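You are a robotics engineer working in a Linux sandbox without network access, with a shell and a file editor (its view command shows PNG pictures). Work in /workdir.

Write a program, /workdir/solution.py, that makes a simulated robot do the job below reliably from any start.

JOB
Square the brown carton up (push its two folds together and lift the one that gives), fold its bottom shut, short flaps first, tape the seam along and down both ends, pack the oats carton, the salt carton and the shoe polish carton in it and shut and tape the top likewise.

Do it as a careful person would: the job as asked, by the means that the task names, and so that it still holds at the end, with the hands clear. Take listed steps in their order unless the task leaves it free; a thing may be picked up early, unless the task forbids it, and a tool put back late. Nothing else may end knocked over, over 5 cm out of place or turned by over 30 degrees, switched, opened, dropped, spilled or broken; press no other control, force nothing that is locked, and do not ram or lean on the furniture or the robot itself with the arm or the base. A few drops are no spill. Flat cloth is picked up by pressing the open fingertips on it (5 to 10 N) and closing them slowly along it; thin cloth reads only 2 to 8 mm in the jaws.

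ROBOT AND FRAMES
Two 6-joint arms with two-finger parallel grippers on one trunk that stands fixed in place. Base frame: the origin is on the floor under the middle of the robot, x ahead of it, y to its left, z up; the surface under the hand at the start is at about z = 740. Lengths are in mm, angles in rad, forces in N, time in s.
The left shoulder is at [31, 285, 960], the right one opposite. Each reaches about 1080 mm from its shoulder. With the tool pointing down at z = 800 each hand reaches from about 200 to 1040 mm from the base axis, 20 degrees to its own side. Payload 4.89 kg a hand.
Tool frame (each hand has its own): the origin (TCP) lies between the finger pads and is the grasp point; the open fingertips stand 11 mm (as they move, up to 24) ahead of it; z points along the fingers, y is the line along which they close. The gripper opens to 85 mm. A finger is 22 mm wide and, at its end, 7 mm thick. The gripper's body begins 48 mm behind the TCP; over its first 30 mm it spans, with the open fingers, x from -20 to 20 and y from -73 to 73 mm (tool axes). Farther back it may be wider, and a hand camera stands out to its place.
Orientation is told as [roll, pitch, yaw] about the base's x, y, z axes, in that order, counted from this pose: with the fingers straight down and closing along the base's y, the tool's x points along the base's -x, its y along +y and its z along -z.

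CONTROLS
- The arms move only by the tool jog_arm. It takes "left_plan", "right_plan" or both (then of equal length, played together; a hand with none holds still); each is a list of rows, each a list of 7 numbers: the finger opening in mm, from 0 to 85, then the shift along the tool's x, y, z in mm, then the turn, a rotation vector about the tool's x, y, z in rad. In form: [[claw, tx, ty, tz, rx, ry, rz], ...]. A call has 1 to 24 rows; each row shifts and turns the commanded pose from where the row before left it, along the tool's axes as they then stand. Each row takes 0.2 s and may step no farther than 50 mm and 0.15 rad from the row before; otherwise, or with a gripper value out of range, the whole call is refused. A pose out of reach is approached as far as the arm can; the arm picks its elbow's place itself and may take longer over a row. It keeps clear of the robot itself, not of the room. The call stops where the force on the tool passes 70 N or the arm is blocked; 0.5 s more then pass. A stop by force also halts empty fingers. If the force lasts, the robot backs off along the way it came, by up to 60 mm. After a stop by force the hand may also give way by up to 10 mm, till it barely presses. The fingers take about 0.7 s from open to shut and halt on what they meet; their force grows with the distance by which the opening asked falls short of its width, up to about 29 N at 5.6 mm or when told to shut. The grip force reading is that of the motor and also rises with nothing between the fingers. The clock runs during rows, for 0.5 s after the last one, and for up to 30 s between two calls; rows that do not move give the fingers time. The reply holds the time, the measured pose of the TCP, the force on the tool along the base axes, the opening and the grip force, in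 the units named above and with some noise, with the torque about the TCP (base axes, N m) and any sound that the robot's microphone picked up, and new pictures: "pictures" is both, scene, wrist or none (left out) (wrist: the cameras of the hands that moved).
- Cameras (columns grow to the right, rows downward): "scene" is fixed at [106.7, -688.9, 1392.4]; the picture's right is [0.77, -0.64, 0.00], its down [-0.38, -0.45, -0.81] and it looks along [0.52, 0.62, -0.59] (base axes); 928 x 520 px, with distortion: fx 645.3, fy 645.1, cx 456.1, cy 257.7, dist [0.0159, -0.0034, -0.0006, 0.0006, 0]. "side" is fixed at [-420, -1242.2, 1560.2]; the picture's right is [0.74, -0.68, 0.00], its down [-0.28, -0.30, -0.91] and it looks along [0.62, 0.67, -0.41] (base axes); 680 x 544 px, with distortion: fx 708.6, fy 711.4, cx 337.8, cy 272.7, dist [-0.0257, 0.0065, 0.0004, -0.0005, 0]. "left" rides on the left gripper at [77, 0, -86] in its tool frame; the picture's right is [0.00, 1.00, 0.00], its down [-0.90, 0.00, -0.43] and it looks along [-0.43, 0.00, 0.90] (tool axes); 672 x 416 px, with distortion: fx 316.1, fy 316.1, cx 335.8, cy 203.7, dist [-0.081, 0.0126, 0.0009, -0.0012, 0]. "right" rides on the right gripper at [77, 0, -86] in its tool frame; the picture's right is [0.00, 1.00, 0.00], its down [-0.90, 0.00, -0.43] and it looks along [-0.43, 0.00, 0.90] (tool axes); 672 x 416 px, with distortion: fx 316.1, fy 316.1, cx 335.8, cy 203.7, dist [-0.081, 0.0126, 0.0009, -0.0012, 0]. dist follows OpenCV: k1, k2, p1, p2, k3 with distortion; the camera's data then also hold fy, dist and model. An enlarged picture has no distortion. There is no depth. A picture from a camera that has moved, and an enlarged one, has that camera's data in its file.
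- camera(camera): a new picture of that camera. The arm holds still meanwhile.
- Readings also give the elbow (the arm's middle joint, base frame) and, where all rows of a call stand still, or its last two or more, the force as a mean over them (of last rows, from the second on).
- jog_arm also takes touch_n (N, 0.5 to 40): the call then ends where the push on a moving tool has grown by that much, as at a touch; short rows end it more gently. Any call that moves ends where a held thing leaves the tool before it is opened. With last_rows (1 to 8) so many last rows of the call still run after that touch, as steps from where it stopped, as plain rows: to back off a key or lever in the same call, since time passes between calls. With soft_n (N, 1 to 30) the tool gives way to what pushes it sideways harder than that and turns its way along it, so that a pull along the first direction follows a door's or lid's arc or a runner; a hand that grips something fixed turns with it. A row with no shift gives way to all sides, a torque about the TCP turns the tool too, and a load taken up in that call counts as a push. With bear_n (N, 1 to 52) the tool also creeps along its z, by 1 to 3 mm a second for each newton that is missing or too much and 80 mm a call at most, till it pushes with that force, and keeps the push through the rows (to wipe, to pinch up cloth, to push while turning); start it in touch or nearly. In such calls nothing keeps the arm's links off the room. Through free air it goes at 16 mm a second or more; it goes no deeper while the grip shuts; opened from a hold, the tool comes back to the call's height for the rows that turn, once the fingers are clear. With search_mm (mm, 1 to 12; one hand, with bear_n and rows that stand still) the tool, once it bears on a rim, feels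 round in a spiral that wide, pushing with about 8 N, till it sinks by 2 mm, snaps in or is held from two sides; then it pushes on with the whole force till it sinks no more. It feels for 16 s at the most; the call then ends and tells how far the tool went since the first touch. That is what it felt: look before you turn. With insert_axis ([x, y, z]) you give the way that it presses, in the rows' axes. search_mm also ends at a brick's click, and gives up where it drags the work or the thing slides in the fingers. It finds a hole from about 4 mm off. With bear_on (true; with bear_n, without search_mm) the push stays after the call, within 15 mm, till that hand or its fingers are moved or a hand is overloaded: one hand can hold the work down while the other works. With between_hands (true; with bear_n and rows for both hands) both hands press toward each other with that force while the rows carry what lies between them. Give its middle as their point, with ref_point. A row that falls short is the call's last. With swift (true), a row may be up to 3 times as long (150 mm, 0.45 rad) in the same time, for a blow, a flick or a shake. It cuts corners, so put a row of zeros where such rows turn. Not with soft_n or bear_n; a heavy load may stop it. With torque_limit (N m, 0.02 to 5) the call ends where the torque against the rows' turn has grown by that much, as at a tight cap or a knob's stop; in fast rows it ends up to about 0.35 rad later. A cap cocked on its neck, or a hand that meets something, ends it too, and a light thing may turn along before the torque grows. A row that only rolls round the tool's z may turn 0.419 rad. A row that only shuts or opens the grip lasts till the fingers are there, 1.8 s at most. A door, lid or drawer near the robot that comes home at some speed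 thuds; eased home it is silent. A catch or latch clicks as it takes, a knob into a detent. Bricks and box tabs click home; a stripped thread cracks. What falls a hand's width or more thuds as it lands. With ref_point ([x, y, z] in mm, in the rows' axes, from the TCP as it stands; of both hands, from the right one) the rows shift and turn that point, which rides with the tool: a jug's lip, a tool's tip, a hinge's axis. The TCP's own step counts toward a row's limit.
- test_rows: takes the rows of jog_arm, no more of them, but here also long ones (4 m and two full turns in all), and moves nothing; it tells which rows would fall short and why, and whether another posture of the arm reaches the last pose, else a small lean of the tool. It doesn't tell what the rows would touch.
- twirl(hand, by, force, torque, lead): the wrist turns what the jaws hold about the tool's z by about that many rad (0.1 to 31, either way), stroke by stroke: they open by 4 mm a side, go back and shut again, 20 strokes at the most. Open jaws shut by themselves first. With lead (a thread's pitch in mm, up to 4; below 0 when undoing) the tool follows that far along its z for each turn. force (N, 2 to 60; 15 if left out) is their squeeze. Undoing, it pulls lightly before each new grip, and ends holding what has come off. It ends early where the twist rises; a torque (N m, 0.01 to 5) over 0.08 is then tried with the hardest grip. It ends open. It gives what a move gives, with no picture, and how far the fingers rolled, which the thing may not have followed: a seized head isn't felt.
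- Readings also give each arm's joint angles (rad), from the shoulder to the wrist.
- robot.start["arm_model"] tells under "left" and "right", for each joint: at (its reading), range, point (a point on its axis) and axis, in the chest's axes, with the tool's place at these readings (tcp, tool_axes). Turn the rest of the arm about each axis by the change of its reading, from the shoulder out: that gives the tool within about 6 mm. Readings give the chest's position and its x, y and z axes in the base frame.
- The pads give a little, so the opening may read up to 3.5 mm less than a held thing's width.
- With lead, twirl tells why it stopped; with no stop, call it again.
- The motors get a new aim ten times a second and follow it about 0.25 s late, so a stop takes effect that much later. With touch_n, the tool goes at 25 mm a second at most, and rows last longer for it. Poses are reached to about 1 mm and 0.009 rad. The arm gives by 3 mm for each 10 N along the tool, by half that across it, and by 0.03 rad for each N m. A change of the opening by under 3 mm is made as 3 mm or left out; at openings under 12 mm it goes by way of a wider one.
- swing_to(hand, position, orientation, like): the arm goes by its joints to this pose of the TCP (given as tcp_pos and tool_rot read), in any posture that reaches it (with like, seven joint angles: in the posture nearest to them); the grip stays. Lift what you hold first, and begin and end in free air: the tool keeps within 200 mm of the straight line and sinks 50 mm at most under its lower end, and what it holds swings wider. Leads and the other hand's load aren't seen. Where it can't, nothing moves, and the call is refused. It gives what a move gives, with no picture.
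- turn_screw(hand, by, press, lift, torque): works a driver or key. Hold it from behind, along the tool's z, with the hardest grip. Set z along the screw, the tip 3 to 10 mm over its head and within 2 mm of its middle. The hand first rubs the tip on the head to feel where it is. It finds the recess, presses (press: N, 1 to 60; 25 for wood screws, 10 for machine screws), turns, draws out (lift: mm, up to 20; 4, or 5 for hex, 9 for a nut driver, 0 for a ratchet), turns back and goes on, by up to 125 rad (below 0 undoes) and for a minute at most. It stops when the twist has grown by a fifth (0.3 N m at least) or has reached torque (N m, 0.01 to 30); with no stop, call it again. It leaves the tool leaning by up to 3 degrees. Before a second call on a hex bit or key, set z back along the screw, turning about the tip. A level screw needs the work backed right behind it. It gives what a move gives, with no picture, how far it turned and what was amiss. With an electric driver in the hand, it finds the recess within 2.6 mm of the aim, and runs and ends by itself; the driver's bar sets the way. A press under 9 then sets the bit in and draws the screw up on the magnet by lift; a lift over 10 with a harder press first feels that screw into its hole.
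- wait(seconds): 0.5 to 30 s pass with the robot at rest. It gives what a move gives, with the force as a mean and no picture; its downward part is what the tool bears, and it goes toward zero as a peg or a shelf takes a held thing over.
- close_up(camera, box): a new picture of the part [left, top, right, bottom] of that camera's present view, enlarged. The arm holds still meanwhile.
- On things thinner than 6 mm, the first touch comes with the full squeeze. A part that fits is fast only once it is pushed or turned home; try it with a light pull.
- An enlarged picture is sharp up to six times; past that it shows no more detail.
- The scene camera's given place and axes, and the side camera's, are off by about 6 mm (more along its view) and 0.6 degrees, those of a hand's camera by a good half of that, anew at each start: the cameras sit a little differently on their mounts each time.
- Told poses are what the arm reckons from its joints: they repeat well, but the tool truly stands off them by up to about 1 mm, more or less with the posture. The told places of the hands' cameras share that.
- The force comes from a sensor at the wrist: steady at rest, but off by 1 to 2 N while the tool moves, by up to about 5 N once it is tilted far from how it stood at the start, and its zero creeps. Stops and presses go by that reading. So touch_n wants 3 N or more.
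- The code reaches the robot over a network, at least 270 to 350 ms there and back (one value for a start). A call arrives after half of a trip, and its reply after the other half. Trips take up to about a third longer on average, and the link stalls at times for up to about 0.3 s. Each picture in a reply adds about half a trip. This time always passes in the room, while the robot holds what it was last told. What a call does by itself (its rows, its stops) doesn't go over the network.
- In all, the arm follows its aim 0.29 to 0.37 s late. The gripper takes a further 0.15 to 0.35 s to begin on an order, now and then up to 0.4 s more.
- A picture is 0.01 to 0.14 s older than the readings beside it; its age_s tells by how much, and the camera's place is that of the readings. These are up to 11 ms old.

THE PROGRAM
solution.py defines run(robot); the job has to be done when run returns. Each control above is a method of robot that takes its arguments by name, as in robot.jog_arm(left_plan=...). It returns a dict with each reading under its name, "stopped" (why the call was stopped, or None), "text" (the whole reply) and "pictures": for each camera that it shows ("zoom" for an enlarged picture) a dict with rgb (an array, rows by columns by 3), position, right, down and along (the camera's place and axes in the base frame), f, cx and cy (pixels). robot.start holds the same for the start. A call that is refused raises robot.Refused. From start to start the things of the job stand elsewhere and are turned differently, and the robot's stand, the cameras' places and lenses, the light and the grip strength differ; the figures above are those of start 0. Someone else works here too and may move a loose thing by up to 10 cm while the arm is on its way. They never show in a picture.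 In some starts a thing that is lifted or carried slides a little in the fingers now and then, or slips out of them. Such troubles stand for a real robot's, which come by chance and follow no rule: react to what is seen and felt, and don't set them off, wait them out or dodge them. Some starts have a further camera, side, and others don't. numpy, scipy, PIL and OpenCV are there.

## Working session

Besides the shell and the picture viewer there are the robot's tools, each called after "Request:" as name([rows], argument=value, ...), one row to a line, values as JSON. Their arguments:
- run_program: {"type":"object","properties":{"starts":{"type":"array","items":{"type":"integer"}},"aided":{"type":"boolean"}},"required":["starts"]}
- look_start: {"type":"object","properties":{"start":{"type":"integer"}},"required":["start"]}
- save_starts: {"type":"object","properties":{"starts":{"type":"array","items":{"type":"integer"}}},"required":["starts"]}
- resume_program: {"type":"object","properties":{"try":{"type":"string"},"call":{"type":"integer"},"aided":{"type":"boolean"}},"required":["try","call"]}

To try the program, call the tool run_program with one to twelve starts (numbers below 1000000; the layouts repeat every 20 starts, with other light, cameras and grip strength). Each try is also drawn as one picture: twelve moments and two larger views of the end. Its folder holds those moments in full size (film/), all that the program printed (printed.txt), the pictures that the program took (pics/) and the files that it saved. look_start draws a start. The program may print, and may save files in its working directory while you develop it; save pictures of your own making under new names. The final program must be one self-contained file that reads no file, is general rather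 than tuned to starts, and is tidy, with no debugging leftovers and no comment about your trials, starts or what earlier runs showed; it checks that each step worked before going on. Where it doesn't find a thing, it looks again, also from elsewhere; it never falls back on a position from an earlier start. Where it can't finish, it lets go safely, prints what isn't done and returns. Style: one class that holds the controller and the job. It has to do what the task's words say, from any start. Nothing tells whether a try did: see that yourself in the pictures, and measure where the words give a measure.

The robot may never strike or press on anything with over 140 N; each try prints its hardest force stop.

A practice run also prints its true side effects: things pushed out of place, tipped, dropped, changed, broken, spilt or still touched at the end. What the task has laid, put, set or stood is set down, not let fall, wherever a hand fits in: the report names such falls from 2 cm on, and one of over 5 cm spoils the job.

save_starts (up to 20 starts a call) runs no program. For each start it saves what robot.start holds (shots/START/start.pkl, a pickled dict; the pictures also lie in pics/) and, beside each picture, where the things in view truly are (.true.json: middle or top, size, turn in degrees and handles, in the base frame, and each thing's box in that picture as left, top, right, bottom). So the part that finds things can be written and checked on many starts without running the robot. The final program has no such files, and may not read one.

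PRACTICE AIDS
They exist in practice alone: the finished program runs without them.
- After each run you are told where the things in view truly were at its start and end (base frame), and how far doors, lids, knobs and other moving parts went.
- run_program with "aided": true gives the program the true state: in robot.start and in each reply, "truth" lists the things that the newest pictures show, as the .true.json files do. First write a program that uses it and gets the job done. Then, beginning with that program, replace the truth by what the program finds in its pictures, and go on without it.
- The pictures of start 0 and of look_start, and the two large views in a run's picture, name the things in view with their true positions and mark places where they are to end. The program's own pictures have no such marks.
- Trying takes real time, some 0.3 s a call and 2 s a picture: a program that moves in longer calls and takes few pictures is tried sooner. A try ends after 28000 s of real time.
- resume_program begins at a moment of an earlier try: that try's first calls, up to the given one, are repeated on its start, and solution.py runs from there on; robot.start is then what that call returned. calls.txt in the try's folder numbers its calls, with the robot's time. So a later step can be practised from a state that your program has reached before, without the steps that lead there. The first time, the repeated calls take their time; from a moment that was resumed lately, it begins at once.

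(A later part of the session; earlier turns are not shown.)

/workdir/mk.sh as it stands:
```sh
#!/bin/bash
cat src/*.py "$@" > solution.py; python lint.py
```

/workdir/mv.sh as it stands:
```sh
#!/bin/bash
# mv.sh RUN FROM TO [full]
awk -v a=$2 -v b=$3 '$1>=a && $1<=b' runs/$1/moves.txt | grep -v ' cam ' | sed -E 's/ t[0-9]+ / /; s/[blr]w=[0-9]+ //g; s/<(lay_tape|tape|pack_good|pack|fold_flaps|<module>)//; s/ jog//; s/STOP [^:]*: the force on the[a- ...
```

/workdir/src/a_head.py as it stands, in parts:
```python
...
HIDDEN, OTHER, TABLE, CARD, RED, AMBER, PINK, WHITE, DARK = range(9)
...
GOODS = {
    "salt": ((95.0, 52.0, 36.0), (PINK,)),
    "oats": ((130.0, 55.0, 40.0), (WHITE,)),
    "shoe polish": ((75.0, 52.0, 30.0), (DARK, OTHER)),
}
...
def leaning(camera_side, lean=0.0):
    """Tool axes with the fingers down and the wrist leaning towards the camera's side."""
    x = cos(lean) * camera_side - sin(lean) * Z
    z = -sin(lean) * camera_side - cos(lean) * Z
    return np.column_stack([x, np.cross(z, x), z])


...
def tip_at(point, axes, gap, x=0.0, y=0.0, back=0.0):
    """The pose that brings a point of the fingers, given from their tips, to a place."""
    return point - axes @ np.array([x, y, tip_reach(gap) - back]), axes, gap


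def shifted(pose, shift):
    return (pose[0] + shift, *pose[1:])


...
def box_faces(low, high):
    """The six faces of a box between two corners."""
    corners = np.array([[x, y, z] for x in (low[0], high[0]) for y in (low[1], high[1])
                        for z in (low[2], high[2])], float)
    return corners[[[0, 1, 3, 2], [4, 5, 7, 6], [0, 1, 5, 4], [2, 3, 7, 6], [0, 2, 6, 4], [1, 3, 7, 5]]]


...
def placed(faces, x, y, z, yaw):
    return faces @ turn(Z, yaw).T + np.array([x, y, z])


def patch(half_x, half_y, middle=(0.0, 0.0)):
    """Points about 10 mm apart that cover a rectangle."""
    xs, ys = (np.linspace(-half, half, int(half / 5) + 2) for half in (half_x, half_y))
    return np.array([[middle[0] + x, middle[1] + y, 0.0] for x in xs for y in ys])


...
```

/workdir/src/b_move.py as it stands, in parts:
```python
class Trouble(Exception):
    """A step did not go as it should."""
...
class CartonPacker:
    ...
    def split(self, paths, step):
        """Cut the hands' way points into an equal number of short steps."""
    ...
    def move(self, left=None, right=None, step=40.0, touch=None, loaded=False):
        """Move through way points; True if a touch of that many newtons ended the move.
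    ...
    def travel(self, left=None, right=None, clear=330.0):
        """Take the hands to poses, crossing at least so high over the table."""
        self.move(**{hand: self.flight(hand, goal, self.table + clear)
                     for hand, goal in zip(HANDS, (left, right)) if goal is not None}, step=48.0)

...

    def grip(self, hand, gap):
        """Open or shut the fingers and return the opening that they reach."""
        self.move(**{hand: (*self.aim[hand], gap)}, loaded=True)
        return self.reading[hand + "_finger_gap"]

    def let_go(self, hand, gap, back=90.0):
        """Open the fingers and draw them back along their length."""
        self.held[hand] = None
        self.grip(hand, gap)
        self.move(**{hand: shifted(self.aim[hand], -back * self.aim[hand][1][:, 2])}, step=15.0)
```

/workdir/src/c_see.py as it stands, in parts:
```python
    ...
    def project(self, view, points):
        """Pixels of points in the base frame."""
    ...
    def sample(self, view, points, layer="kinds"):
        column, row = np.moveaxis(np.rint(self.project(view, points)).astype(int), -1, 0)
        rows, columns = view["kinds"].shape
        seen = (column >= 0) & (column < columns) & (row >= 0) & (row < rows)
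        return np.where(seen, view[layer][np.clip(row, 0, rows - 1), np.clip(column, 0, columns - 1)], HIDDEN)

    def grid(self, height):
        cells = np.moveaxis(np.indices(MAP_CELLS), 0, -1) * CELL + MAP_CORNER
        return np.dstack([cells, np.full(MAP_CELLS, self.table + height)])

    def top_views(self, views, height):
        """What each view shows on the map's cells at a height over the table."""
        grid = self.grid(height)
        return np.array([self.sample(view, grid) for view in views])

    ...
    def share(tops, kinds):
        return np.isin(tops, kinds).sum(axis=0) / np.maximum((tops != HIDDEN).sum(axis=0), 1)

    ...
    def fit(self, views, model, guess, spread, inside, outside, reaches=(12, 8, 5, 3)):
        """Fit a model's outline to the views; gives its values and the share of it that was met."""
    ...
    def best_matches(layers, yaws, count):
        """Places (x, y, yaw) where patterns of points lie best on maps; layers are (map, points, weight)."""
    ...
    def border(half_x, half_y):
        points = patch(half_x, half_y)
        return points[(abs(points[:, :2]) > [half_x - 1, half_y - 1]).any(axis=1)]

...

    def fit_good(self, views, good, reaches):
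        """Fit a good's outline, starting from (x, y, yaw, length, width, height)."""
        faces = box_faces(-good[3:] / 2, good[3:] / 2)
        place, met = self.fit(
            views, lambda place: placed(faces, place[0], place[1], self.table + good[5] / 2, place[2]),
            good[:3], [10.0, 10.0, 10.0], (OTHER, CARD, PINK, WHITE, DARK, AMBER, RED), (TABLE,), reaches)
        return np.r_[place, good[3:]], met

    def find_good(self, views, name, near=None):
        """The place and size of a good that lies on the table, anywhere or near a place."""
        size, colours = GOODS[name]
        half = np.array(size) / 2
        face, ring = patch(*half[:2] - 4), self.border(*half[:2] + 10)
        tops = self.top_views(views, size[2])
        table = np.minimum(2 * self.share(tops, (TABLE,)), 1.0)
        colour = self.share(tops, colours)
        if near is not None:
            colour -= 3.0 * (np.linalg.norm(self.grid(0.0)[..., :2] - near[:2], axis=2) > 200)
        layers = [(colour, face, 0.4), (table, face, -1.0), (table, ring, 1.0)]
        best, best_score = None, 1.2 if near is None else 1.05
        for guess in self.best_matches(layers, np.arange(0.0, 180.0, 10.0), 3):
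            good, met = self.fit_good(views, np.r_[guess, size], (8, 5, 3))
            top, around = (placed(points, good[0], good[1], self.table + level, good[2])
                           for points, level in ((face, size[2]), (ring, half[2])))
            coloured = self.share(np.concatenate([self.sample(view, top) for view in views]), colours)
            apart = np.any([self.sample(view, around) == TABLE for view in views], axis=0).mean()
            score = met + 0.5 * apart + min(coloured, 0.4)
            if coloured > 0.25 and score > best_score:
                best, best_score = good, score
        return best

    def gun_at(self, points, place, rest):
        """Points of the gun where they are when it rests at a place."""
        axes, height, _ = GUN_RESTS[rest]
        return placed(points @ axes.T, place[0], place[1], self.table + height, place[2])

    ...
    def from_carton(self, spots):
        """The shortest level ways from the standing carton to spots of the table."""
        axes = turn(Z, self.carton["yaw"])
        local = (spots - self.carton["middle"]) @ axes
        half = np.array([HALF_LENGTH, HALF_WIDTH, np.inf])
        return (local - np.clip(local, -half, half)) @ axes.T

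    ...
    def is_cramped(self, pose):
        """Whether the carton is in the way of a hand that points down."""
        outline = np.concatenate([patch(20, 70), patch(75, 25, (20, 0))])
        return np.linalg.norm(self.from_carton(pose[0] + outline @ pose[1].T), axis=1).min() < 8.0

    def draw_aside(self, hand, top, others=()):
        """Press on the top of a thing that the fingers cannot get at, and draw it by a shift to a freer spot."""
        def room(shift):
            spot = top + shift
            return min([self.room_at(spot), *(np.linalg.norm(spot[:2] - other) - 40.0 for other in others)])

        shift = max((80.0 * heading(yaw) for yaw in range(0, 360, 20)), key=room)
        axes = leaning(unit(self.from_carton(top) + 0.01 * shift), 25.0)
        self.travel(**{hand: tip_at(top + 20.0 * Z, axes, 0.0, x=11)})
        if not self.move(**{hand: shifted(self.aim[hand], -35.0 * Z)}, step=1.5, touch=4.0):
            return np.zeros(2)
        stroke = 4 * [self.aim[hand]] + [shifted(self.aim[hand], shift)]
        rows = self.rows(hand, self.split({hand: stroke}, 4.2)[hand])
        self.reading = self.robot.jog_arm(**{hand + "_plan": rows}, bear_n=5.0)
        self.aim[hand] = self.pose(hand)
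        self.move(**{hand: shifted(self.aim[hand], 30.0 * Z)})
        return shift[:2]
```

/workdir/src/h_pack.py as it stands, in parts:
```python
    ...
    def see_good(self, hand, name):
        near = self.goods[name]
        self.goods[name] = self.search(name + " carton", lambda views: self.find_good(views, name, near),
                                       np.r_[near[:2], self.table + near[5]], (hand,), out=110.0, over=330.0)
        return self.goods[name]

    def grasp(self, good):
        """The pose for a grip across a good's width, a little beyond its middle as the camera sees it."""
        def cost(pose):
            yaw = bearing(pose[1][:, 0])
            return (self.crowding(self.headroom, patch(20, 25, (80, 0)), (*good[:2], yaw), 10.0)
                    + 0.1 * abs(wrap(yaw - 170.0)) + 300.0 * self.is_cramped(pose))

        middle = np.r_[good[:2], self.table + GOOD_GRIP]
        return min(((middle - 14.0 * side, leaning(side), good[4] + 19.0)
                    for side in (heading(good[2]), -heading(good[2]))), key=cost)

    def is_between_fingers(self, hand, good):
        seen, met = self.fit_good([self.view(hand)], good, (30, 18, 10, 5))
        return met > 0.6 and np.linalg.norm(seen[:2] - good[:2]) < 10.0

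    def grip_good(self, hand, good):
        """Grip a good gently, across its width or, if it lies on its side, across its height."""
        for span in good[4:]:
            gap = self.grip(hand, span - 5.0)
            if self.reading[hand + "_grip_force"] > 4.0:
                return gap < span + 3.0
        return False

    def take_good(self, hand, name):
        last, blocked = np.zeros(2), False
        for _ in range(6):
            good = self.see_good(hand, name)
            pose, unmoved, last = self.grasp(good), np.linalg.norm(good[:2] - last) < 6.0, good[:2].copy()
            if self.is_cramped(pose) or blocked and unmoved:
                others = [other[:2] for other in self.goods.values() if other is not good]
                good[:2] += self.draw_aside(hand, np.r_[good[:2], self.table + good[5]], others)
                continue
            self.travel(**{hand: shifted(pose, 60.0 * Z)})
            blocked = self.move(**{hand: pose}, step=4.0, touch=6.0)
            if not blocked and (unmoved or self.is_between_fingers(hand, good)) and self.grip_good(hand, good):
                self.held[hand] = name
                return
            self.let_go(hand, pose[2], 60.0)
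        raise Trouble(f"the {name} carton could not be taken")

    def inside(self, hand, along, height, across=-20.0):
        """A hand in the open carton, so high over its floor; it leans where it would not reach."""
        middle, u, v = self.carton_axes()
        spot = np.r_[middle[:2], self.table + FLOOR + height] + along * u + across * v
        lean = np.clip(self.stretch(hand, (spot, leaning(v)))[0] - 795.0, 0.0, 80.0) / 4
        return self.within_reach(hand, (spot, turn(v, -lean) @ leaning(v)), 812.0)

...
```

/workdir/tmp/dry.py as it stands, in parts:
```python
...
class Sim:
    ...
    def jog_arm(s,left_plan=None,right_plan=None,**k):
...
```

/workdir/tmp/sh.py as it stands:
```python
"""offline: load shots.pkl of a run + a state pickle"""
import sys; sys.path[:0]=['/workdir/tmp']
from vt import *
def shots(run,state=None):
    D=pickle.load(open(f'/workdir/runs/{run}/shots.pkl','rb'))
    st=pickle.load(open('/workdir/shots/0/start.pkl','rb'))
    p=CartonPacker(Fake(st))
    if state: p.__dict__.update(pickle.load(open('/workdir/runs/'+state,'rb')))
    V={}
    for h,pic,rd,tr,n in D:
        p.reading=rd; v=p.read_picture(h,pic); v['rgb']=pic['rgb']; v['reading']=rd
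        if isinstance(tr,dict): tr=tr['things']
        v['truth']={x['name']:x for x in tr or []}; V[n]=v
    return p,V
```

```bash
cd /workdir && python - <<'E'
def sub(f,a,b):
    s=open(f).read(); assert s.count(a)==1,(f,a,s.count(a)); open(f,'w').write(s.replace(a,b))
s=open('src/c_see.py').read()
a=s.index('    def find_good('); b=s.index('    def gun_at(')
s=s[:a]+'''    def guess_good(self, views, size, colours, near):
        """The three likeliest places of a good that rests in one way, each with a score."""
        half = np.array(size) / 2
        face, ring = patch(*half[:2] - 4), self.border(*half[:2] + 10)
        tops = self.top_views(views, size[2])
        table = np.minimum(2 * self.share(tops, (TABLE,)), 1.0)
        colour = self.share(tops, colours)
        if near is not None:
            colour -= 3.0 * (np.linalg.norm(self.grid(0.0)[..., :2] - near[:2], axis=2) > 300)
        layers = [(colour, face, 0.4), (table, face, -1.0), (table, ring, 1.0)]
        for guess in self.best_matches(layers, np.arange(0.0, 180.0, 10.0), 3):
            good, met = self.fit_good(views, np.r_[guess, size], (8, 5, 3))
            top, around = (placed(points, good[0], good[1], self.table + level, good[2])
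                           for points, level in ((face, size[2]), (ring, half[2])))
            coloured = self.share(np.concatenate([self.sample(view, top) for view in views]), colours)
            apart = np.any([self.sample(view, around) == TABLE for view in views], axis=0).mean()
            yield (met + 0.5 * apart + min(coloured, 0.4)) * (coloured > 0.25), good

    def find_good(self, views, name, near=None):
        """The place and size of a good on the table: lying flat anywhere, or on any face near a place."""
        (length, width, height), colours = GOODS[name]
        stances = [((length, width, height), 0.0)]
        if near is not None:
            stances += [((length, height, width), 0.1), ((width, height, length), 0.1)]
        score, *good = max((score - doubt, *good) for size, doubt in stances
                           for score, good in self.guess_good(views, size, colours, near))
        return np.array(good) if score > (1.2 if near is None else 1.0) else None

'''+s[b:]
open('src/c_see.py','w').write(s)
E
./mk.sh dev.py t.py; head -20 tmp/vt.py; cat > tmp/fg.py <<'E'
from sh import *
import re,time
from multiprocessing import Pool
def job(a):
    run,st=a; p,V=shots(run,st); out=[]
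    L={int(l.split()[0]):l for l in open('/workdir/runs/%s/moves.txt'%run) if l.split()[1]=='cam'}
    for n,v in V.items():
        if 'look<' not in L[n] or v['place'][2]>1190 or abs(v['axes'][2,2])<.85: continue
        for name in GOODS:
            t=v['truth'].get(name+' carton')
            if not t: continue
            c=np.array(t['centre']); 
            if np.linalg.norm(p.from_carton(c*1.))<5 or np.linalg.norm(c[:2]-v['place'][:2])>260: continue
            px=p.project(v,c*1.)
            if not(60<px[0]<610 and 30<px[1]<250): continue
            odd=abs(c[2]-740-GOODS[name][0][2]/2)>2.5
            g=p.guess_good; S=[]
            def gg(*a):
                r=list(g(*a)); S.append(max(x[0] for x in r)); return r
            p.guess_good=gg; r=p.find_good([v],name,c); del p.guess_good
            out.append((odd,None if r is None else np.linalg.norm(r[:2]-c[:2]),None if r is None else r[5]==GOODS[name][0][2],'%s %d %s z%d t%d -> %s h%s %s'%(run[:3],n,name[:4],c[2]-740,t['tilt'],None if r is None else np.int32(r[:2]-c[:2]),None if r is None else int(r[5]),np.round(S,2))))
    return out
R=[('056_start135','055_start135/state170.pkl'),('057_start139','055_start139/state168.pkl'),('058_start123','055_start123/state171.pkl'),('060_start120','055_start120/state166.pkl'),('061_start127','055_start127/state164.pkl'),('055_start130','055_start130/state171.pkl'),('055_start127','055_start127/state164.pkl')]+eval(sys.argv[1] if len(sys.argv)>1 else '[]')
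with Pool(6) as P: O=sum(P.map(job,R),[])
ok=[o for o in O if not o[0] and o[1] is not None and o[1]<8 and o[2]]
print('flat ok',len(ok))
for o in O:
    if o not in ok: print('odd ' if o[0] else 'FLAT',o[3])
E
cd tmp && time OMP_NUM_THREADS=1 python fg.py
```

```text
import sys,pickle,time,glob; sys.path[:0]=['/workdir','/workdir/tmp']
import numpy as np, cv2
exec(''.join(open(f).read() for f in sorted(glob.glob('/workdir/src/*.py'))))
from lay import truth
np.set_printoptions(precision=1,suppress=True,linewidth=200)
PAL=np.uint8([[60,0,60],[128,128,128],[0,150,0],[150,90,30],[255,0,0],[255,200,0],[255,120,220],[255,255,255],[0,0,0]])
class Fake:
    def __init__(s,st): s.start=st
def load(f):
    D=pickle.load(open(f,'rb')); p=CartonPacker(Fake(pickle.load(open('/workdir/shots/0/start.pkl','rb')))); V=[]
    for h,pic,rd,tr in D: p.reading=rd; v=p.read_picture(h,pic); v['rgb']=pic['rgb']; v['truth']=tr; V.append(v)
    return p,V
def draw(p,v,faces,base='kinds'):
    im=(PAL[v['kinds']] if base=='kinds' else v['rgb']).copy()
    for F in faces:
        for f in F: cv2.polylines(im,[np.int32(p.project(v,f)*8)],True,(0,255,255),1,cv2.LINE_AA,3)
    return im
def save(ims,cols,name='/workdir/tmp/m.png'):
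    while len(ims)%cols: ims.append(ims[0]*0)
    cv2.imwrite(name,np.vstack([np.hstack(ims[i:i+cols]) for i in range(0,len(ims),cols)])[...,::-1])
flat ok 0
real	0m6.237s
user	0m9.521s
sys	0m1.406s
```

```bash
cd /workdir && grep " cam " runs/060_start120/moves.txt | cut -c1-50 | head -3; sed -i "s/if 'look<' not in L\[n\] or v/if '<look' not in L[n] or '<look_' in L[n] or v/" tmp/fg.py; cd tmp && time OMP_NUM_THREADS=1 python fg.py
```

```text
168 cam view<look c[ 541.  -259.   792.5] y-45.0 t
171 cam view<is_between_fingers y-45.0 t90 fb=90 l
176 cam view<drops c[ 541.  -259.   792.5] y-45.0 
flat ok 69
odd  056 235 salt z33 t160 -> [5 2] h36 [1.1 0.9 0.8]
odd  056 241 salt z33 t160 -> [6 1] h36 [1.2 1.1 1. ]
odd  056 247 salt z33 t160 -> [ 6 11] h52 [1.1 1.2 0.9]
odd  056 253 salt z33 t160 -> [6 0] h36 [1.1 1.  0.9]
odd  056 259 salt z33 t160 -> [0 4] h36 [1.1 1.  0.9]
odd  056 261 salt z33 t160 -> None hNone [0.9 0.9 0.9]
odd  056 263 salt z33 t160 -> [0 6] h36 [1.1 1.  1.1]
odd  057 267 shoe z26 t90 -> [-1  0] h52 [0.9 1.7 1.4]
odd  057 269 shoe z26 t90 -> [0 0] h52 [1.4 1.7 1.3]
odd  057 276 shoe z26 t90 -> [-2  0] h52 [1.4 1.5 1.5]
odd  057 283 shoe z26 t90 -> [-2  1] h75 [1.1 1.5 1.7]
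odd  057 290 shoe z26 t90 -> [-2  1] h75 [1.  1.4 1.6]
odd  057 292 shoe z26 t90 -> [0 0] h52 [1.3 1.8 1.2]
odd  060 178 oats z41 t20 -> [0 3] h40 [1.4 1.3 1.1]
FLAT 060 178 shoe z15 t0 -> [-11  -9] h30 [1.1 1.  1. ]
odd  060 200 oats z39 t163 -> [ 9 -5] h40 [1.5 1.4 1. ]
odd  060 206 oats z39 t163 -> [ 8 -2] h40 [1.4 1.3 0.8]
odd  060 230 oats z26 t90 -> [0 0] h55 [1.3 1.5 1. ]
odd  060 236 oats z26 t90 -> [0 0] h55 [1.2 1.8 1. ]
odd  060 243 oats z26 t90 -> [0 0] h55 [1.3 1.7 1. ]
FLAT 060 285 salt z18 t0 -> [3 9] h52 [1.3 1.5 1.1]
odd  060 295 salt z35 t22 -> [3 3] h36 [1.2 1.  1.1]
odd  060 302 salt z35 t22 -> [3 3] h36 [1.3 1.1 1.3]
FLAT 061 177 salt z18 t0 -> None hNone [0.9 0.8 0.7]
odd  061 177 oats z54 t3 -> None hNone [1.  0.9 1. ]
FLAT 061 177 shoe z15 t0 -> [-112  -64] h30 [1.  1.  0.9]
FLAT 061 179 salt z18 t0 -> None hNone [1.  0.8 0.8]
odd  061 179 oats z54 t3 -> None hNone [1.  0.8 0.9]
FLAT 061 179 shoe z15 t0 -> None hNone [0.9 0.9 0.7]
FLAT 061 185 salt z18 t0 -> None hNone [1.  0.7 0.8]
odd  061 185 oats z54 t3 -> None hNone [1.  0.9 1.1]
FLAT 061 185 shoe z15 t0 -> None hNone [0.9 0.9 0.9]
odd  061 187 oats z54 t3 -> [  9 -40] h40 [1.  0.9 0.9]
FLAT 061 187 shoe z15 t0 -> None hNone [0.9 0.8 0.7]
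odd  061 193 oats z32 t37 -> [3 1] h40 [1.4 1.3 1.1]
odd  061 203 oats z65 t90 -> [15 -7] h40 [1.4 1.2 1.4]
real	2m12.375s
user	4m1.534s
sys	0m1.587s
```

```bash
cd /workdir && python - <<'E'
def sub(f,a,b):
    s=open(f).read(); assert s.count(a)==1,(f,a,s.count(a)); open(f,'w').write(s.replace(a,b))
sub('src/c_see.py','''        return np.array(good) if score > (1.2 if near is None else 1.0) else None''','''        return np.array(good) if score > (1.2 if near is None else 1.2 - 0.1 * len(views)) else None''')
sub('src/c_see.py','''        self.travel(**{hand: tip_at(top + 20.0 * Z, axes, 0.0, x=11)})
        if not self.move(**{hand: shifted(self.aim[hand], -35.0 * Z)}, step=1.5, touch=4.0):
            return np.zeros(2)
        stroke = 4 * [self.aim[hand]] + [shifted(self.aim[hand], shift)]
        rows = self.rows(hand, self.split({hand: stroke}, 4.2)[hand])
        self.reading = self.robot.jog_arm(**{hand + "_plan": rows}, bear_n=5.0)
        self.aim[hand] = self.pose(hand)
        self.move(**{hand: shifted(self.aim[hand], 30.0 * Z)})
        return shift[:2]
''','''        self.travel(**{hand: tip_at(top + 100.0 * Z, axes, 0.0, x=11)})
        if not self.move(**{hand: tip_at(np.r_[top[:2], self.table + 15.0], axes, 0.0, x=11)}, step=2.5, touch=4.0):
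            return np.zeros(2)
        self.stroke(hand, shift)
        return shift[:2]
''')
sub('src/b_move.py','''    def grip(self, hand, gap):''','''    def stroke(self, hand, shift):
        """Draw the fingers along by a shift while they keep bearing lightly on what they touch."""
        steps = [(*shifted(self.aim[hand], part * shift), self.gap[hand]) for part in np.linspace(-0.2, 1, 24).clip(0)]
        self.reading = self.robot.jog_arm(**{hand + "_plan": self.rows(hand, steps)}, bear_n=5.0)
        self.aim[hand] = self.pose(hand)

    def grip(self, hand, gap):''')
s=open('src/h_pack.py').read()
a=s.index('    def grip_good('); b=s.index('    def inside(')
s=s[:a]+'''    def grip_good(self, hand, good):
        """Shut the fingers little by little until they hold a good gently."""
        for gap in np.arange(self.gap[hand] - 9.0, good[4:].min() - 9.0, -3.0):
            self.grip(hand, gap)
            if self.reading[hand + "_grip_force"] > 7.5:
                return True
        return False

    def take_good(self, hand, name):
        """Take a good; one that stands on end or that the fingers cannot get at is first drawn aside."""
        last, blocked = np.zeros(2), False
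        for _ in range(10):
            good = self.see_good(hand, name)
            pose, unmoved, last = self.grasp(good), np.linalg.norm(good[:2] - last) < 6.0, good[:2].copy()
            if good[5] > good[3] or self.is_cramped(pose) or blocked and unmoved:
                others = [other[:2] for other in self.goods.values() if other is not good]
                good[:2] += self.draw_aside(hand, np.r_[good[:2], self.table + good[5]], others)
                blocked = False
                continue
            self.travel(**{hand: shifted(pose, 125.0 * Z)})
            blocked = self.move(**{hand: pose}, step=4.0, touch=6.0)
            if not blocked and (unmoved or self.is_between_fingers(hand, good)) and self.grip_good(hand, good):
                self.held[hand] = name
                return
            self.let_go(hand, pose[2], 60.0)
        raise Trouble(f"the {name} carton could not be taken")

'''+s[b:]
s=s.replace("leaning(side), good[4] + 19.0)","leaning(side), good[4:].max() + 19.0)")
open('src/h_pack.py','w').write(s)
E
grep -n "good\[4:\]" src/*.py
```

```text
src/h_pack.py:17:        return min(((middle - 14.0 * side, leaning(side), good[4:].max() + 19.0)
src/h_pack.py:26:        for gap in np.arange(self.gap[hand] - 9.0, good[4:].min() - 9.0, -3.0):
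```

```bash
cd /workdir && python - <<'E'
def sub(f,a,b):
    s=open(f).read(); assert s.count(a)==1,(f,a,s.count(a)); open(f,'w').write(s.replace(a,b))
sub('src/h_pack.py','good[4:].max() + 19.0','np.median(good[3:]) + 19.0')
sub('src/h_pack.py','good[4:].min() - 9.0','good[3:].min() - 9.0')
sub('src/c_see.py','''        self.stroke(hand, shift)
''','''        self.stroke(hand, shift)
        self.move(**{hand: shifted(self.aim[hand], 30.0 * Z)})
''')
E
./mk.sh dev.py t.py
```

```text
(no output)
```

Request:
resume_program(try="055_start120", call=166, aided=true)

```text
start 120: the program ran to its end; ended at 487 s after 24 calls; force stops 0; side effects: order oats was dropped, not set down; oats carton was let fall 18 cm into its place; picture: runs/062_start120/film.png
truly, at the start (base frame, mm): brown carton middle [553.0, -139.0, 742.0], turned -83.0 degrees; oats carton middle [715.0, 93.0, 760.0], turned 119.0 degrees; brown carton inside top [509.0, -145.0, 828.0], turned -83.0 degrees; salt carton middle [513.0, 136.0, 758.0], turned -109.0 degrees; shoe polish carton middle [421.0, 36.0, 755.0], turned -93.0 degrees; brown carton back wall middle [574.0, -308.0, 752.0], turned to 178.0 degrees (shut 90.0, open 0.0); brown carton right wall middle [579.0, -343.0, 745.0], turned to 2.0 degrees (shut 90.0, open 0.0); brown carton back top flap middle [668.0, -296.0, 752.0], turned to 0.0 degrees (shut 90.0, open 0.0); brown carton right top flap middle [668.0, -331.0, 745.0], turned to -0.0 degrees (shut 90.0, open 0.0); brown carton back bottom flap middle [481.0, -319.0, 752.0], turned to 0.0 degrees (shut 90.0, open 0.0); brown carton right bottom flap middle [490.0, -354.0, 745.0], turned to -0.0 degrees (shut 90.0, open 0.0); seven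 tile middle [610.0, 360.0, 777.0], turned -90.0 degrees; leaflet middle [835.0, -231.0, 873.0], turned -89.0 degrees; brown carton front top flap middle [646.0, -127.0, 742.0], turned to 0.0 degrees (shut 90.0, open 0.0); brown carton left wall middle [549.0, -104.0, 749.0], turned to 2.0 degrees (shut 90.0, open 0.0); brown carton front bottom flap middle [460.0, -151.0, 742.0], turned to 0.0 degrees (shut 90.0, open 0.0)
truly, at the end (base frame, mm): brown carton middle [602.0, -197.0, 792.0], turned -45.0 degrees; oats carton middle [411.0, 105.0, 780.0], turned 87.0 degrees; salt carton middle [513.0, 136.0, 758.0], turned -109.0 degrees; shoe polish carton middle [421.0, 36.0, 755.0], turned -93.0 degrees; brown carton left top flap middle [454.0, -173.0, 883.0], turned to -0.0 degrees (shut 90.0, open 0.0); brown carton left wall middle [454.0, -173.0, 793.0], turned to 89.8 degrees (shut 90.0, open 0.0); brown carton back top flap middle [481.0, -320.0, 887.0], turned to 1.1 degrees (shut 90.0, open 0.0); eight tile middle [540.0, 360.0, 777.0], turned -90.0 degrees; brown carton front top flap middle [602.0, -197.0, 886.0], turned to 0.2 degrees (shut 90.0, open 0.0); seven tile middle [610.0, 360.0, 777.0], turned -90.0 degrees; brown carton right top flap middle [628.0, -344.0, 883.0], turned to -0.0 degrees (shut 90.0, open 0.0); three tile middle [540.0, 410.0, 777.0], turned -90.0 degrees; brown carton back wall middle [480.0, -321.0, 793.0], turned to 90.2 degrees (shut 90.0, open 0.0); six tile middle [610.0, 410.0, 777.0], turned -90.0 degrees; zero tile middle [540.0, 460.0, 777.0], turned -90.0 degrees; brown carton back bottom flap middle [510.0, -290.0, 742.0], turned to 89.9 degrees (shut 90.0, open 0.0)
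truly, parts that move: brown carton back wall turns from 90 (shut) to 0 (open) degrees: 178 at the start, 90.2 to 178 on the way, 90.2 at the end; brown carton right wall turns from 90 (shut) to 0 (open) degrees: 2 at the start, 2 to 89.8 on the way, 89.8 at the end; brown carton back top flap turns from 90 (shut) to 0 (open) degrees: 0 at the start, 0 to 1.1 on the way, 1.1 at the end; brown carton right top flap turns from 90 (shut) to 0 (open) degrees: -0 at the start, -0 to -0 on the way, -0 at the end; brown carton back bottom flap turns from 90 (shut) to 0 (open) degrees: 0 at the start, 0 to 89.9 on the way, 89.9 at the end; brown carton right bottom flap turns from 90 (shut) to 0 (open) degrees: -0 at the start, -0 to -0 on the way, -0 at the end; brown carton front top flap turns from 90 (shut) to 0 (open) degrees: 0 at the start, 0 to 0.2 on the way, 0.2 at the end; brown carton left wall turns from 90 (shut) to 0 (open) degrees: 2 at the start, 2 to 89.8 on the way, 89.8 at the end

182 on oats u-346 v162 z42 t21 ok 189 [190 travel<drops: a held thing left the fingers] FAILED ['drops', 'travel', 'move']
```

Request:
resume_program(try="055_start127", call=164, aided=true)

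```text
start 127: the program ran to its end; ended at 1365 s after 349 calls; force stops 0; side effects: order oats broken; picture: runs/063_start127/film.png
truly, at the start (base frame, mm): brown carton middle [645.0, -80.0, 742.0], turned -90.0 degrees; oats carton middle [693.0, 189.0, 760.0], turned -106.0 degrees; brown carton inside top [600.0, -80.0, 828.0], turned -90.0 degrees; salt carton middle [531.0, 269.0, 758.0], turned -70.0 degrees; shoe polish carton middle [530.0, 133.0, 755.0], turned 98.0 degrees; eight tile middle [640.0, 460.0, 777.0], turned -90.0 degrees; seven tile middle [710.0, 460.0, 777.0], turned -90.0 degrees; three tile middle [640.0, 510.0, 777.0], turned -90.0 degrees; six tile middle [710.0, 510.0, 777.0], turned -90.0 degrees; brown carton back bottom flap middle [551.0, -250.0, 752.0], turned to 0.0 degrees (shut 90.0, open 0.0); brown carton right bottom flap middle [555.0, -285.0, 745.0], turned to -0.0 degrees (shut 90.0, open 0.0); zero tile middle [640.0, 560.0, 777.0], turned -90.0 degrees; brown carton back wall middle [645.0, -250.0, 752.0], turned to 178.0 degrees (shut 90.0, open 0.0); five tile middle [710.0, 560.0, 777.0], turned -90.0 degrees; brown carton right wall middle [645.0, -285.0, 745.0], turned to 2.0 degrees (shut 90.0, open 0.0); brown carton front bottom flap middle [551.0, -80.0, 742.0], turned to 0.0 degrees (shut 90.0, open 0.0)
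truly, at the end (base frame, mm): brown carton middle [660.0, -119.0, 793.0], turned -45.0 degrees; oats carton middle [571.0, -155.0, 774.0], turned 45.0 degrees; salt carton middle [548.0, 235.0, 788.0], turned -174.0 degrees; shoe polish carton middle [564.0, 223.0, 755.0], turned 101.0 degrees; eight tile middle [640.0, 460.0, 777.0], turned -90.0 degrees; seven tile middle [710.0, 460.0, 777.0], turned -90.0 degrees; brown carton back top flap middle [538.0, -242.0, 886.0], turned to 0.8 degrees (shut 90.0, open 0.0); brown carton left top flap middle [513.0, -95.0, 883.0], turned to -0.0 degrees (shut 90.0, open 0.0); brown carton left wall middle [513.0, -94.0, 793.0], turned to 89.8 degrees (shut 90.0, open 0.0); three tile middle [640.0, 510.0, 777.0], turned -90.0 degrees; brown carton front top flap middle [660.0, -120.0, 887.0], turned to 1.2 degrees (shut 90.0, open 0.0); six tile middle [710.0, 510.0, 777.0], turned -90.0 degrees; brown carton left bottom flap middle [544.0, -125.0, 746.0], turned to 89.7 degrees (shut 90.0, open 0.0); brown carton front bottom flap middle [630.0, -149.0, 742.0], turned to 89.9 degrees (shut 90.0, open 0.0); zero tile middle [640.0, 560.0, 777.0], turned -90.0 degrees; brown carton right top flap middle [685.0, -266.0, 883.0], turned to -0.0 degrees (shut 90.0, open 0.0)
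truly, parts that move: brown carton back bottom flap turns from 90 (shut) to 0 (open) degrees: 0 at the start, 0 to 89.9 on the way, 89.9 at the end; brown carton right bottom flap turns from 90 (shut) to 0 (open) degrees: -0 at the start, -0 to 89.7 on the way, 89.7 at the end; brown carton back wall turns from 90 (shut) to 0 (open) degrees: 178 at the start, 90.2 to 178 on the way, 90.2 at the end; brown carton right wall turns from 90 (shut) to 0 (open) degrees: 2 at the start, 2 to 89.8 on the way, 89.8 at the end; brown carton front bottom flap turns from 90 (shut) to 0 (open) degrees: 0 at the start, 0 to 89.9 on the way, 89.9 at the end; brown carton left top flap turns from 90 (shut) to 0 (open) degrees: -0 at the start, -0 to -0 on the way, -0 at the end; brown carton back top flap turns from 90 (shut) to 0 (open) degrees: 0.9 at the start, 0.8 to 0.9 on the way, 0.8 at the end; brown carton front top flap turns from 90 (shut) to 0 (open) degrees: 0.2 at the start, 0.2 to 1.2 on the way, 1.2 at the end

182 on oats u-293 v207 z54 t3 [199 aside] [247 aside] ok 265 
269 wall oats u63 v159 z26 t90 [271 aside] ok 294 
298 on oats u-233 v106 z47 t90 [307 aside] [320 aside] ok 344 
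348 wall oats u-202 v56 z26 t90 ok 374 
400 on salt u-309 v106 z26 t90 ok 424 
428 wall salt u38 v185 z18 t0 ok 439 
443 on salt u-290 v188 z48 t0 [452 aside] [513 take_good<drops: the salt carton could not be taken] FAILED ['drops', 'take_good']
```

Request:
resume_program(try="055_start135", call=170, aided=true)

```text
start 135: the program ran to its end; ended at 681 s after 87 calls; force stops 0; side effects: order oats is still touched; order salt was dropped, not set down; salt carton was let fall 19 cm into its place; picture: runs/064_start135/film.png
truly, at the start (base frame, mm): brown carton middle [720.0, -241.0, 742.0], turned -102.0 degrees; oats carton middle [786.0, 69.0, 760.0], turned 71.0 degrees; brown carton inside top [676.0, -231.0, 828.0], turned -102.0 degrees; salt carton middle [654.0, 86.0, 758.0], turned -80.0 degrees; shoe polish carton middle [624.0, -35.0, 755.0], turned 119.0 degrees; brown carton back bottom flap middle [592.0, -387.0, 752.0], turned to 0.0 degrees (shut 90.0, open 0.0); brown carton right bottom flap middle [588.0, -422.0, 745.0], turned to -0.0 degrees (shut 90.0, open 0.0); brown carton back wall middle [684.0, -407.0, 752.0], turned to 178.0 degrees (shut 90.0, open 0.0); brown carton right wall middle [676.0, -441.0, 745.0], turned to 2.0 degrees (shut 90.0, open 0.0); brown carton back top flap middle [775.0, -427.0, 752.0], turned to 0.0 degrees (shut 90.0, open 0.0); brown carton right top flap middle [764.0, -460.0, 745.0], turned to -0.0 degrees (shut 90.0, open 0.0); brown carton front bottom flap middle [628.0, -221.0, 742.0], turned to 0.0 degrees (shut 90.0, open 0.0); eight tile middle [690.0, 310.0, 777.0], turned -90.0 degrees; brown carton left bottom flap middle [640.0, -187.0, 749.0],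 turned to 0.0 degrees (shut 90.0, open 0.0); brown carton left wall middle [728.0, -207.0, 749.0], turned to 2.0 degrees (shut 90.0, open 0.0); seven tile middle [760.0, 310.0, 777.0], turned -90.0 degrees
truly, at the end (base frame, mm): brown carton middle [692.0, -198.0, 792.0], turned -45.0 degrees; oats carton middle [771.0, -35.0, 907.0], turned -99.0 degrees; brown carton inside top [630.0, -260.0, 748.0], turned -45.0 degrees; salt carton middle [734.0, -148.0, 758.0], turned 78.0 degrees; shoe polish carton middle [624.0, -35.0, 755.0], turned 119.0 degrees; brown carton front top flap middle [691.0, -199.0, 886.0], turned to 1.2 degrees (shut 90.0, open 0.0); brown carton left top flap middle [544.0, -173.0, 883.0], turned to -0.0 degrees (shut 90.0, open 0.0); brown carton front bottom flap middle [661.0, -229.0, 742.0], turned to 89.9 degrees (shut 90.0, open 0.0); brown carton left wall middle [544.0, -173.0, 793.0], turned to 89.7 degrees (shut 90.0, open 0.0); brown carton back top flap middle [570.0, -321.0, 887.0], turned to 1.1 degrees (shut 90.0, open 0.0); brown carton right top flap middle [717.0, -346.0, 883.0], turned to -0.0 degrees (shut 90.0, open 0.0); leaflet middle [999.0, -235.0, 873.0], turned -91.0 degrees; brown carton left bottom flap middle [575.0, -204.0, 746.0], turned to 89.7 degrees (shut 90.0, open 0.0); brown carton right wall middle [716.0, -346.0, 793.0], turned to 89.7 degrees (shut 90.0, open 0.0); brown carton right bottom flap middle [686.0, -316.0, 746.0], turned to 89.7 degrees (shut 90.0, open 0.0); brown carton back bottom flap middle [600.0, -291.0, 742.0], turned to 89.8 degrees (shut 90.0, open 0.0)
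truly, parts that move: brown carton back bottom flap turns from 90 (shut) to 0 (open) degrees: 0 at the start, 0 to 89.8 on the way, 89.8 at the end; brown carton right bottom flap turns from 90 (shut) to 0 (open) degrees: -0 at the start, -0 to 89.7 on the way, 89.7 at the end; brown carton back wall turns from 90 (shut) to 0 (open) degrees: 178 at the start, 90.3 to 178 on the way, 90.3 at the end; brown carton right wall turns from 90 (shut) to 0 (open) degrees: 2 at the start, 2 to 89.7 on the way, 89.7 at the end; brown carton back top flap turns from 90 (shut) to 0 (open) degrees: 0 at the start, 0 to 1.1 on the way, 1.1 at the end; brown carton right top flap turns from 90 (shut) to 0 (open) degrees: -0 at the start, -0 to -0 on the way, -0 at the end; brown carton front bottom flap turns from 90 (shut) to 0 (open) degrees: 0 at the start, 0 to 89.9 on the way, 89.9 at the end; brown carton left bottom flap turns from 90 (shut) to 0 (open) degrees: 0 at the start, 0 to 89.7 on the way, 89.7 at the end

187 on oats u-168 v211 z54 t4 [198 aside] ok 218 
222 wall oats u-115 v199 z20 t0 [239 aside] ok 256 [257 travel<drops: a held thing left the fingers] FAILED ['drops', 'travel', 'move']
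```

```bash
cd /workdir && f(){ ./mv.sh $1 $2 $3 | sed -E 's/ c\[[^]]*\] y-?[0-9.]+//; s/ y-[0-9.]+ / /; s/<(take_good|drops|draw_aside|grip_good)//; s/TOUCH \[[^]]*\]/TOUCH/; s/ F\[[^ ]+ [^ ]+ / F[/' | grep -v "travel<look\|wai" | awk '{ if($2=="grip" && $0 ~ /\/0 *$/) next; print}' | cut -c1-110; }; f 062_start120 170 190; echo; f 064_start135 222 257; echo;  f 063_start127 170 376 | grep "grip\|stroke\|TOUCH"
```

```text
170 take_good | l[720 80 798] F[0.9] g74/0 
171 take_good | l[720 81 767] F[0.4] g74/0 
177 grip | l[720 81 767] F[0.5] g54/3 
178 grip | l[720 81 768] F[-0.1] g52/10 
179 travel | l[401 64 994] F[-1.8] g52/9 @oats[403 77 986 83 1]
180 grip | l[401 64 994] F[-0.5] g85/0 heard=thud @oats[405 98 782 87 21]
185 travel | l[403 87 893] F[0.2] g74/0 
186 take_good | l[404 87 798] F[0.3] g74/0 
187 take_good | l[404 88 768] F[3.6] g74/0 @oats[404 101 781 85 20]
189 grip | l[404 88 768] F[4.5] g70/16 
190 travel | l[404 87 916] F[-0.4] g64/0 STOP row 4 (left hand): the held thing left the tool @oats[411 105 78

225 travel | l[700 -71 891] F[0.7] g74/0 
226 take_good | l[700 -71 795] F[0. ] g74/0 
227 take_good | l[700 -70 768] F[0.4] g74/0 
229 grip<let_go | l[700 -70 768] F[0.8] g74/0 
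230 let_go | l[700 -70 828] F[-0.3] g74/0 
233 travel | l[699 -47 893] F[0.8] g74/0 
234 take_good | l[699 -47 799] F[-0.1] g74/0 
235 take_good | l[699 -46 785] F[1.5] g74/0 TOUCH 
236 grip<let_go | l[699 -46 785] F[1. ] g74/0 
237 let_go | l[698 -46 844] F[0. ] g74/0 
240 travel | l[698 -34 907] F[0. ] g0/26 
241 draw_aside | l[698 -34 849] F[-0.5] g0/27 
242 draw_aside | l[698 -34 806] F[1.9] g0/26 TOUCH 
243 stroke | l[775 -35 804] F[9.5] g0/25 @oats[769 -36 759 -99 0] @salt[734 -148 758 78 180]
244 draw_aside | l[776 -35 830] F[-0.8] g0/27 
247 travel | l[770 -48 892] F[0.9] g74/0 
248 take_good | l[770 -48 798] F[0.1] g74/0 
249 take_good | l[771 -48 767] F[0. ] g74/0 
254 grip | l[771 -48 767] F[0. ] g56/0 @oats[772 -36 760 -99 0]
256 grip | l[770 -48 768] F[1.9] g51/14 
257 travel | l[769 -48 929] F[-1.4] g50/4 STOP row 4 (left hand): the held thing left the tool @oats[771 -36 9

176 grip | l[697 204 768] F[0.8] g51/4 
177 grip | l[697 204 768] F[0.5] g50/14 
180 grip | l[544 160 994] F[0.6] g85/0 heard=thud @oats[543 174 794 97 3]
191 take_good | l[550 144 784] F[1.7] g74/0 TOUCH 
192 grip<let_go | l[550 144 785] F[1.9] g74/0 
202 draw_aside | l[548 159 839] F[0.3] g0/21 TOUCH 
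203 stroke | l[624 177 821] F[0.1] g0/20 @oats[583 174 779 123 18]
209 take_good | l[593 162 784] F[1.9] g75/0 TOUCH -45.0 
210 grip<let_go | l[593 162 784] F[1.6] g75/1 
215 take_good | l[581 135 816] F[2. ] g74/0 TOUCH 
216 grip<let_go | l[581 135 816] F[2.3] g74/0 
222 take_good | l[597 163 779] F[1.7] g74/0 TOUCH 
223 grip<let_go | l[597 163 779] F[1.2] g74/0 
228 take_good | l[581 136 816] F[2.4] g74/0 TOUCH @oats[587 173 778 120 16]
229 grip<let_go | l[581 136 816] F[2.5] g74/0 
237 grip<let_go | l[598 162 768] F[0.3] g74/0 
243 take_good | l[595 161 779] F[1.3] g74/0 TOUCH 
244 grip<let_go | l[595 161 779] F[1.1] g74/0 
250 draw_aside | l[589 173 825] F[1.6] g0/27 TOUCH 
251 stroke | l[662 190 801] F[0.7] g0/27 @oats[611 182 760 126 0]
264 grip | l[619 172 768] F[1.3] g51/4 
265 grip | l[619 171 768] F[0.4] g50/14 
267 grip | l[668 -45 993] F[0.2] g85/0 heard=thud @oats[760 -113 766 -34 90]
274 draw_aside | l[760 -110 818] F[2.7] g0/24 TOUCH 
275 stroke | l[772 -35 816] F[9.8] g0/25 @oats[772 -40 765 -43 90]
292 grip | l[783 -47 768] F[0.5] g37/0 @oats[774 -37 766 -42 90]
293 grip | l[783 -47 768] F[0.3] g36/3 
294 grip | l[783 -47 768] F[1.5] g35/16 
296 grip | l[535 89 993] F[0.3] g85/0 heard=thud @oats[513 61 787 -88 90] @shoe[524 133 755 98 0]
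303 take_good | l[520 92 777] F[3.2] g74/0 TOUCH @oats[515 59 784 -89 91] @shoe[524 138 755 98 0]
304 grip<let_go | l[520 92 777] F[2.7] g74/0 
309 draw_aside | l[519 111 854] F[0.6] g0/29 TOUCH 
310 stroke | l[537 21 830] F[0.2] g0/28 @oats[516 45 783 -88 90]
316 take_good | l[524 95 775] F[1.7] g74/0 TOUCH 
317 grip<let_go | l[524 94 775] F[1.7] g74/0 
323 draw_aside | l[521 111 844] F[0.3] g0/25 TOUCH @oats[517 41 782 -89 90]
324 stroke | l[513 21 818] F[2.3] g0/25 @oats[517 26 766 -88 90]
342 grip | l[516 14 768] F[0.9] g36/4 
343 grip | l[516 14 768] F[0. ] g35/1 STOP row 1 (left hand): the held thing left the tool 
346 grip | l[526 -7 994] F[0.5] g85/0 heard=thud @oats[500 4 766 -98 90]
356 grip<let_go | l[501 21 768] F[0.6] g74/0 
373 grip | l[503 20 768] F[0.7] g36/1 
374 grip | l[503 20 768] F[0.5] g34/11 
```

```bash
cd /workdir && grep -n "good\[\|goods\[\|near\[" src/*.py | cut -c1-170; for r in runs/04[6-9]_* runs/055_*; do grep -m1 "grip<grip_good\|grip<take_good" $r/moves.txt | grep -o " g[0-9]*/[0-9]*"; done | tr -d '\n'
```

```text
src/c_see.py:175:        faces = box_faces(-good[3:] / 2, good[3:] / 2)
src/c_see.py:177:            views, lambda place: placed(faces, place[0], place[1], self.table + good[5] / 2, place[2]),
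src/c_see.py:178:            good[:3], [10.0, 10.0, 10.0], (OTHER, CARD, PINK, WHITE, DARK, AMBER, RED), (TABLE,), reaches)
src/c_see.py:179:        return np.r_[place, good[3:]], met
src/c_see.py:189:            colour -= 3.0 * (np.linalg.norm(self.grid(0.0)[..., :2] - near[:2], axis=2) > 300)
src/c_see.py:193:            top, around = (placed(points, good[0], good[1], self.table + level, good[2])
src/c_see.py:348:        things = [(gun, self.gun)] + [(patch(*good[3:5] / 2 - 4), good) for good in self.goods.values()]
src/c_see.py:366:        middle = np.r_[np.mean([good[:2] for good in self.goods.values()], axis=0), self.table]
src/c_see.py:370:            self.goods[name] = near if found is None else found
src/h_pack.py:4:        near = self.goods[name]
src/h_pack.py:5:        self.goods[name] = self.search(name + " carton", lambda views: self.find_good(views, name, near),
src/h_pack.py:6:                                       np.r_[near[:2], self.table + near[5]], (hand,), out=110.0, over=330.0)
src/h_pack.py:7:        return self.goods[name]
src/h_pack.py:13:            return (self.crowding(self.headroom, patch(20, 25, (80, 0)), (*good[:2], yaw), 10.0)
src/h_pack.py:16:        middle = np.r_[good[:2], self.table + GOOD_GRIP]
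src/h_pack.py:17:        return min(((middle - 14.0 * side, leaning(side), np.median(good[3:]) + 19.0)
src/h_pack.py:18:                    for side in (heading(good[2]), -heading(good[2]))), key=cost)
src/h_pack.py:22:        return met > 0.6 and np.linalg.norm(seen[:2] - good[:2]) < 10.0
src/h_pack.py:26:        for gap in np.arange(self.gap[hand] - 9.0, good[3:].min() - 9.0, -3.0):
src/h_pack.py:37:            pose, unmoved, last = self.grasp(good), np.linalg.norm(good[:2] - last) < 6.0, good[:2].copy()
src/h_pack.py:38:            if good[5] > good[3] or self.is_cramped(pose) or blocked and unmoved:
src/h_pack.py:40:                good[:2] += self.draw_aside(hand, np.r_[good[:2], self.table + good[5]], others)
src/h_pack.py:90:            hand, other = sorted(HANDS, key=lambda hand: max(self.stretch(hand, self.grasp(self.goods[name]))[0], 770))
src/h_pack.py:100:                self.goods[name][:2] = self.pose(hand)[0][:2]
src/h_pack.py:102:            if changed > 0.45 * np.prod(self.goods[name][3:5]):
src/h_pack.py:103:                del self.goods[name]
 g52/9 g52/10 g52/9 g53/6 g53/8 g53/9 g52/10 g52/9 g52/9 g53/8 g53/10 g53/8 g52/8 g53/6 g52/10 g53/9 g53/7 g52/10 g52/8 g53/7 g52/11 g53/8 g52/9 g53/6
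```

```bash
cd /workdir && python - <<'E'
def sub(f,a,b):
    s=open(f).read(); assert s.count(a)==1,(f,a,s.count(a)); open(f,'w').write(s.replace(a,b))
s=open('src/c_see.py').read()
a=s.index('    def fit_good('); b=s.index('    def gun_at(')
s=s[:a]+'''    def on_good(self, points, place):
        """Points of a good, given from the middle of its foot, when that is at (x, y, yaw, rise over the table)."""
        return placed(points, place[0], place[1], self.table + place[3], place[2])

    def fit_good(self, views, good, reaches, rise=0.1):
        """Fit the outline of a good: (x, y, yaw, rise over the table, length, width, height)."""
        faces = box_faces(good[4:] * [-0.5, -0.5, 0.0], good[4:] * [0.5, 0.5, 1.0])
        place, met = self.fit(views, lambda place: self.on_good(faces, place), good[:4], [10.0, 10.0, 10.0, rise],
                              (OTHER, CARD, PINK, WHITE, DARK, AMBER, RED), (TABLE,), reaches)
        return np.r_[place, good[4:]], met

    def guess_good(self, views, size, rise, colours, near):
        """The three likeliest places of a good that rests in one way, each with a score."""
        half = np.array(size) / 2
        face, ring = patch(*half[:2] - 4) + size[2] * Z, self.border(*half[:2] + 10) + half[2] * Z
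        tops = self.top_views(views, rise + size[2])
        table = np.minimum(2 * self.share(tops, (TABLE,)), 1.0)
        colour = self.share(tops, colours)
        if near is not None:
            colour -= 3.0 * (np.linalg.norm(self.grid(0.0)[..., :2] - near[:2], axis=2) > 300)
        layers = [(colour, face * [1, 1, 0], 0.4), (table, face * [1, 1, 0], -1.0), (table, ring * [1, 1, 0], 1.0)]
        for guess in self.best_matches(layers, np.arange(0.0, 180.0, 10.0), 3):
            good, met = self.fit_good(views, np.r_[guess, rise, size], (8, 5, 3), 0.1 + 0.3 * rise)
            top, around = ([self.sample(view, self.on_good(points, good)) for view in views] for points in (face, ring))
            coloured = self.share(np.concatenate(top), colours)
            apart = np.any(np.equal(around, TABLE), axis=0).mean()
            yield (met + 0.5 * apart + min(coloured, 0.4)) * (coloured > 0.25), good

    def find_good(self, views, name, near=None):
        """A good that lies flat anywhere on the table; near a place also on another face or on another good."""
        (length, width, height), colours = GOODS[name]
        rests = [((length, width, height), 0.0, 0.0), ((length, width, height), 25.0, 0.1),
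                 ((length, height, width), 0.0, 0.1), ((width, height, length), 0.0, 0.1)]
        score, *good = max((score - doubt, *good) for size, rise, doubt in rests[:1 if near is None else 4]
                           for score, good in self.guess_good(views, size, rise, colours, near))
        return np.array(good) if score > (1.2 if near is None else 1.2 - 0.1 * len(views)) else None

'''+s[b:]
s=s.replace("patch(*good[3:5] / 2 - 4)","patch(*good[4:6] / 2 - 4)")
open('src/c_see.py','w').write(s)
s=open('tmp/fg.py').read()
s=s.replace("r[5]==GOODS[name][0][2]","r[6]==GOODS[name][0][2] and r[3]<8").replace("None if r is None else int(r[5])","None if r is None else '%d+%d'%(r[3],r[6])")
s=s.replace("            g=p.guess_good","            if not odd and (n+len(name))%3: continue\n            g=p.guess_good")
open('tmp/fg.py','w').write(s)
E
nproc; cd tmp && time OMP_NUM_THREADS=1 python fg.py "[('062_start120','055_start120/state166.pkl'),('063_start127','055_start127/state164.pkl'),('064_start135','055_start135/state170.pkl')]" | cut -c1-80 | paste - - | column -t -s$'\t'
```

```text
2bash: column: command not found

real	2m36.680s
user	4m5.467s
sys	0m1.731s
```

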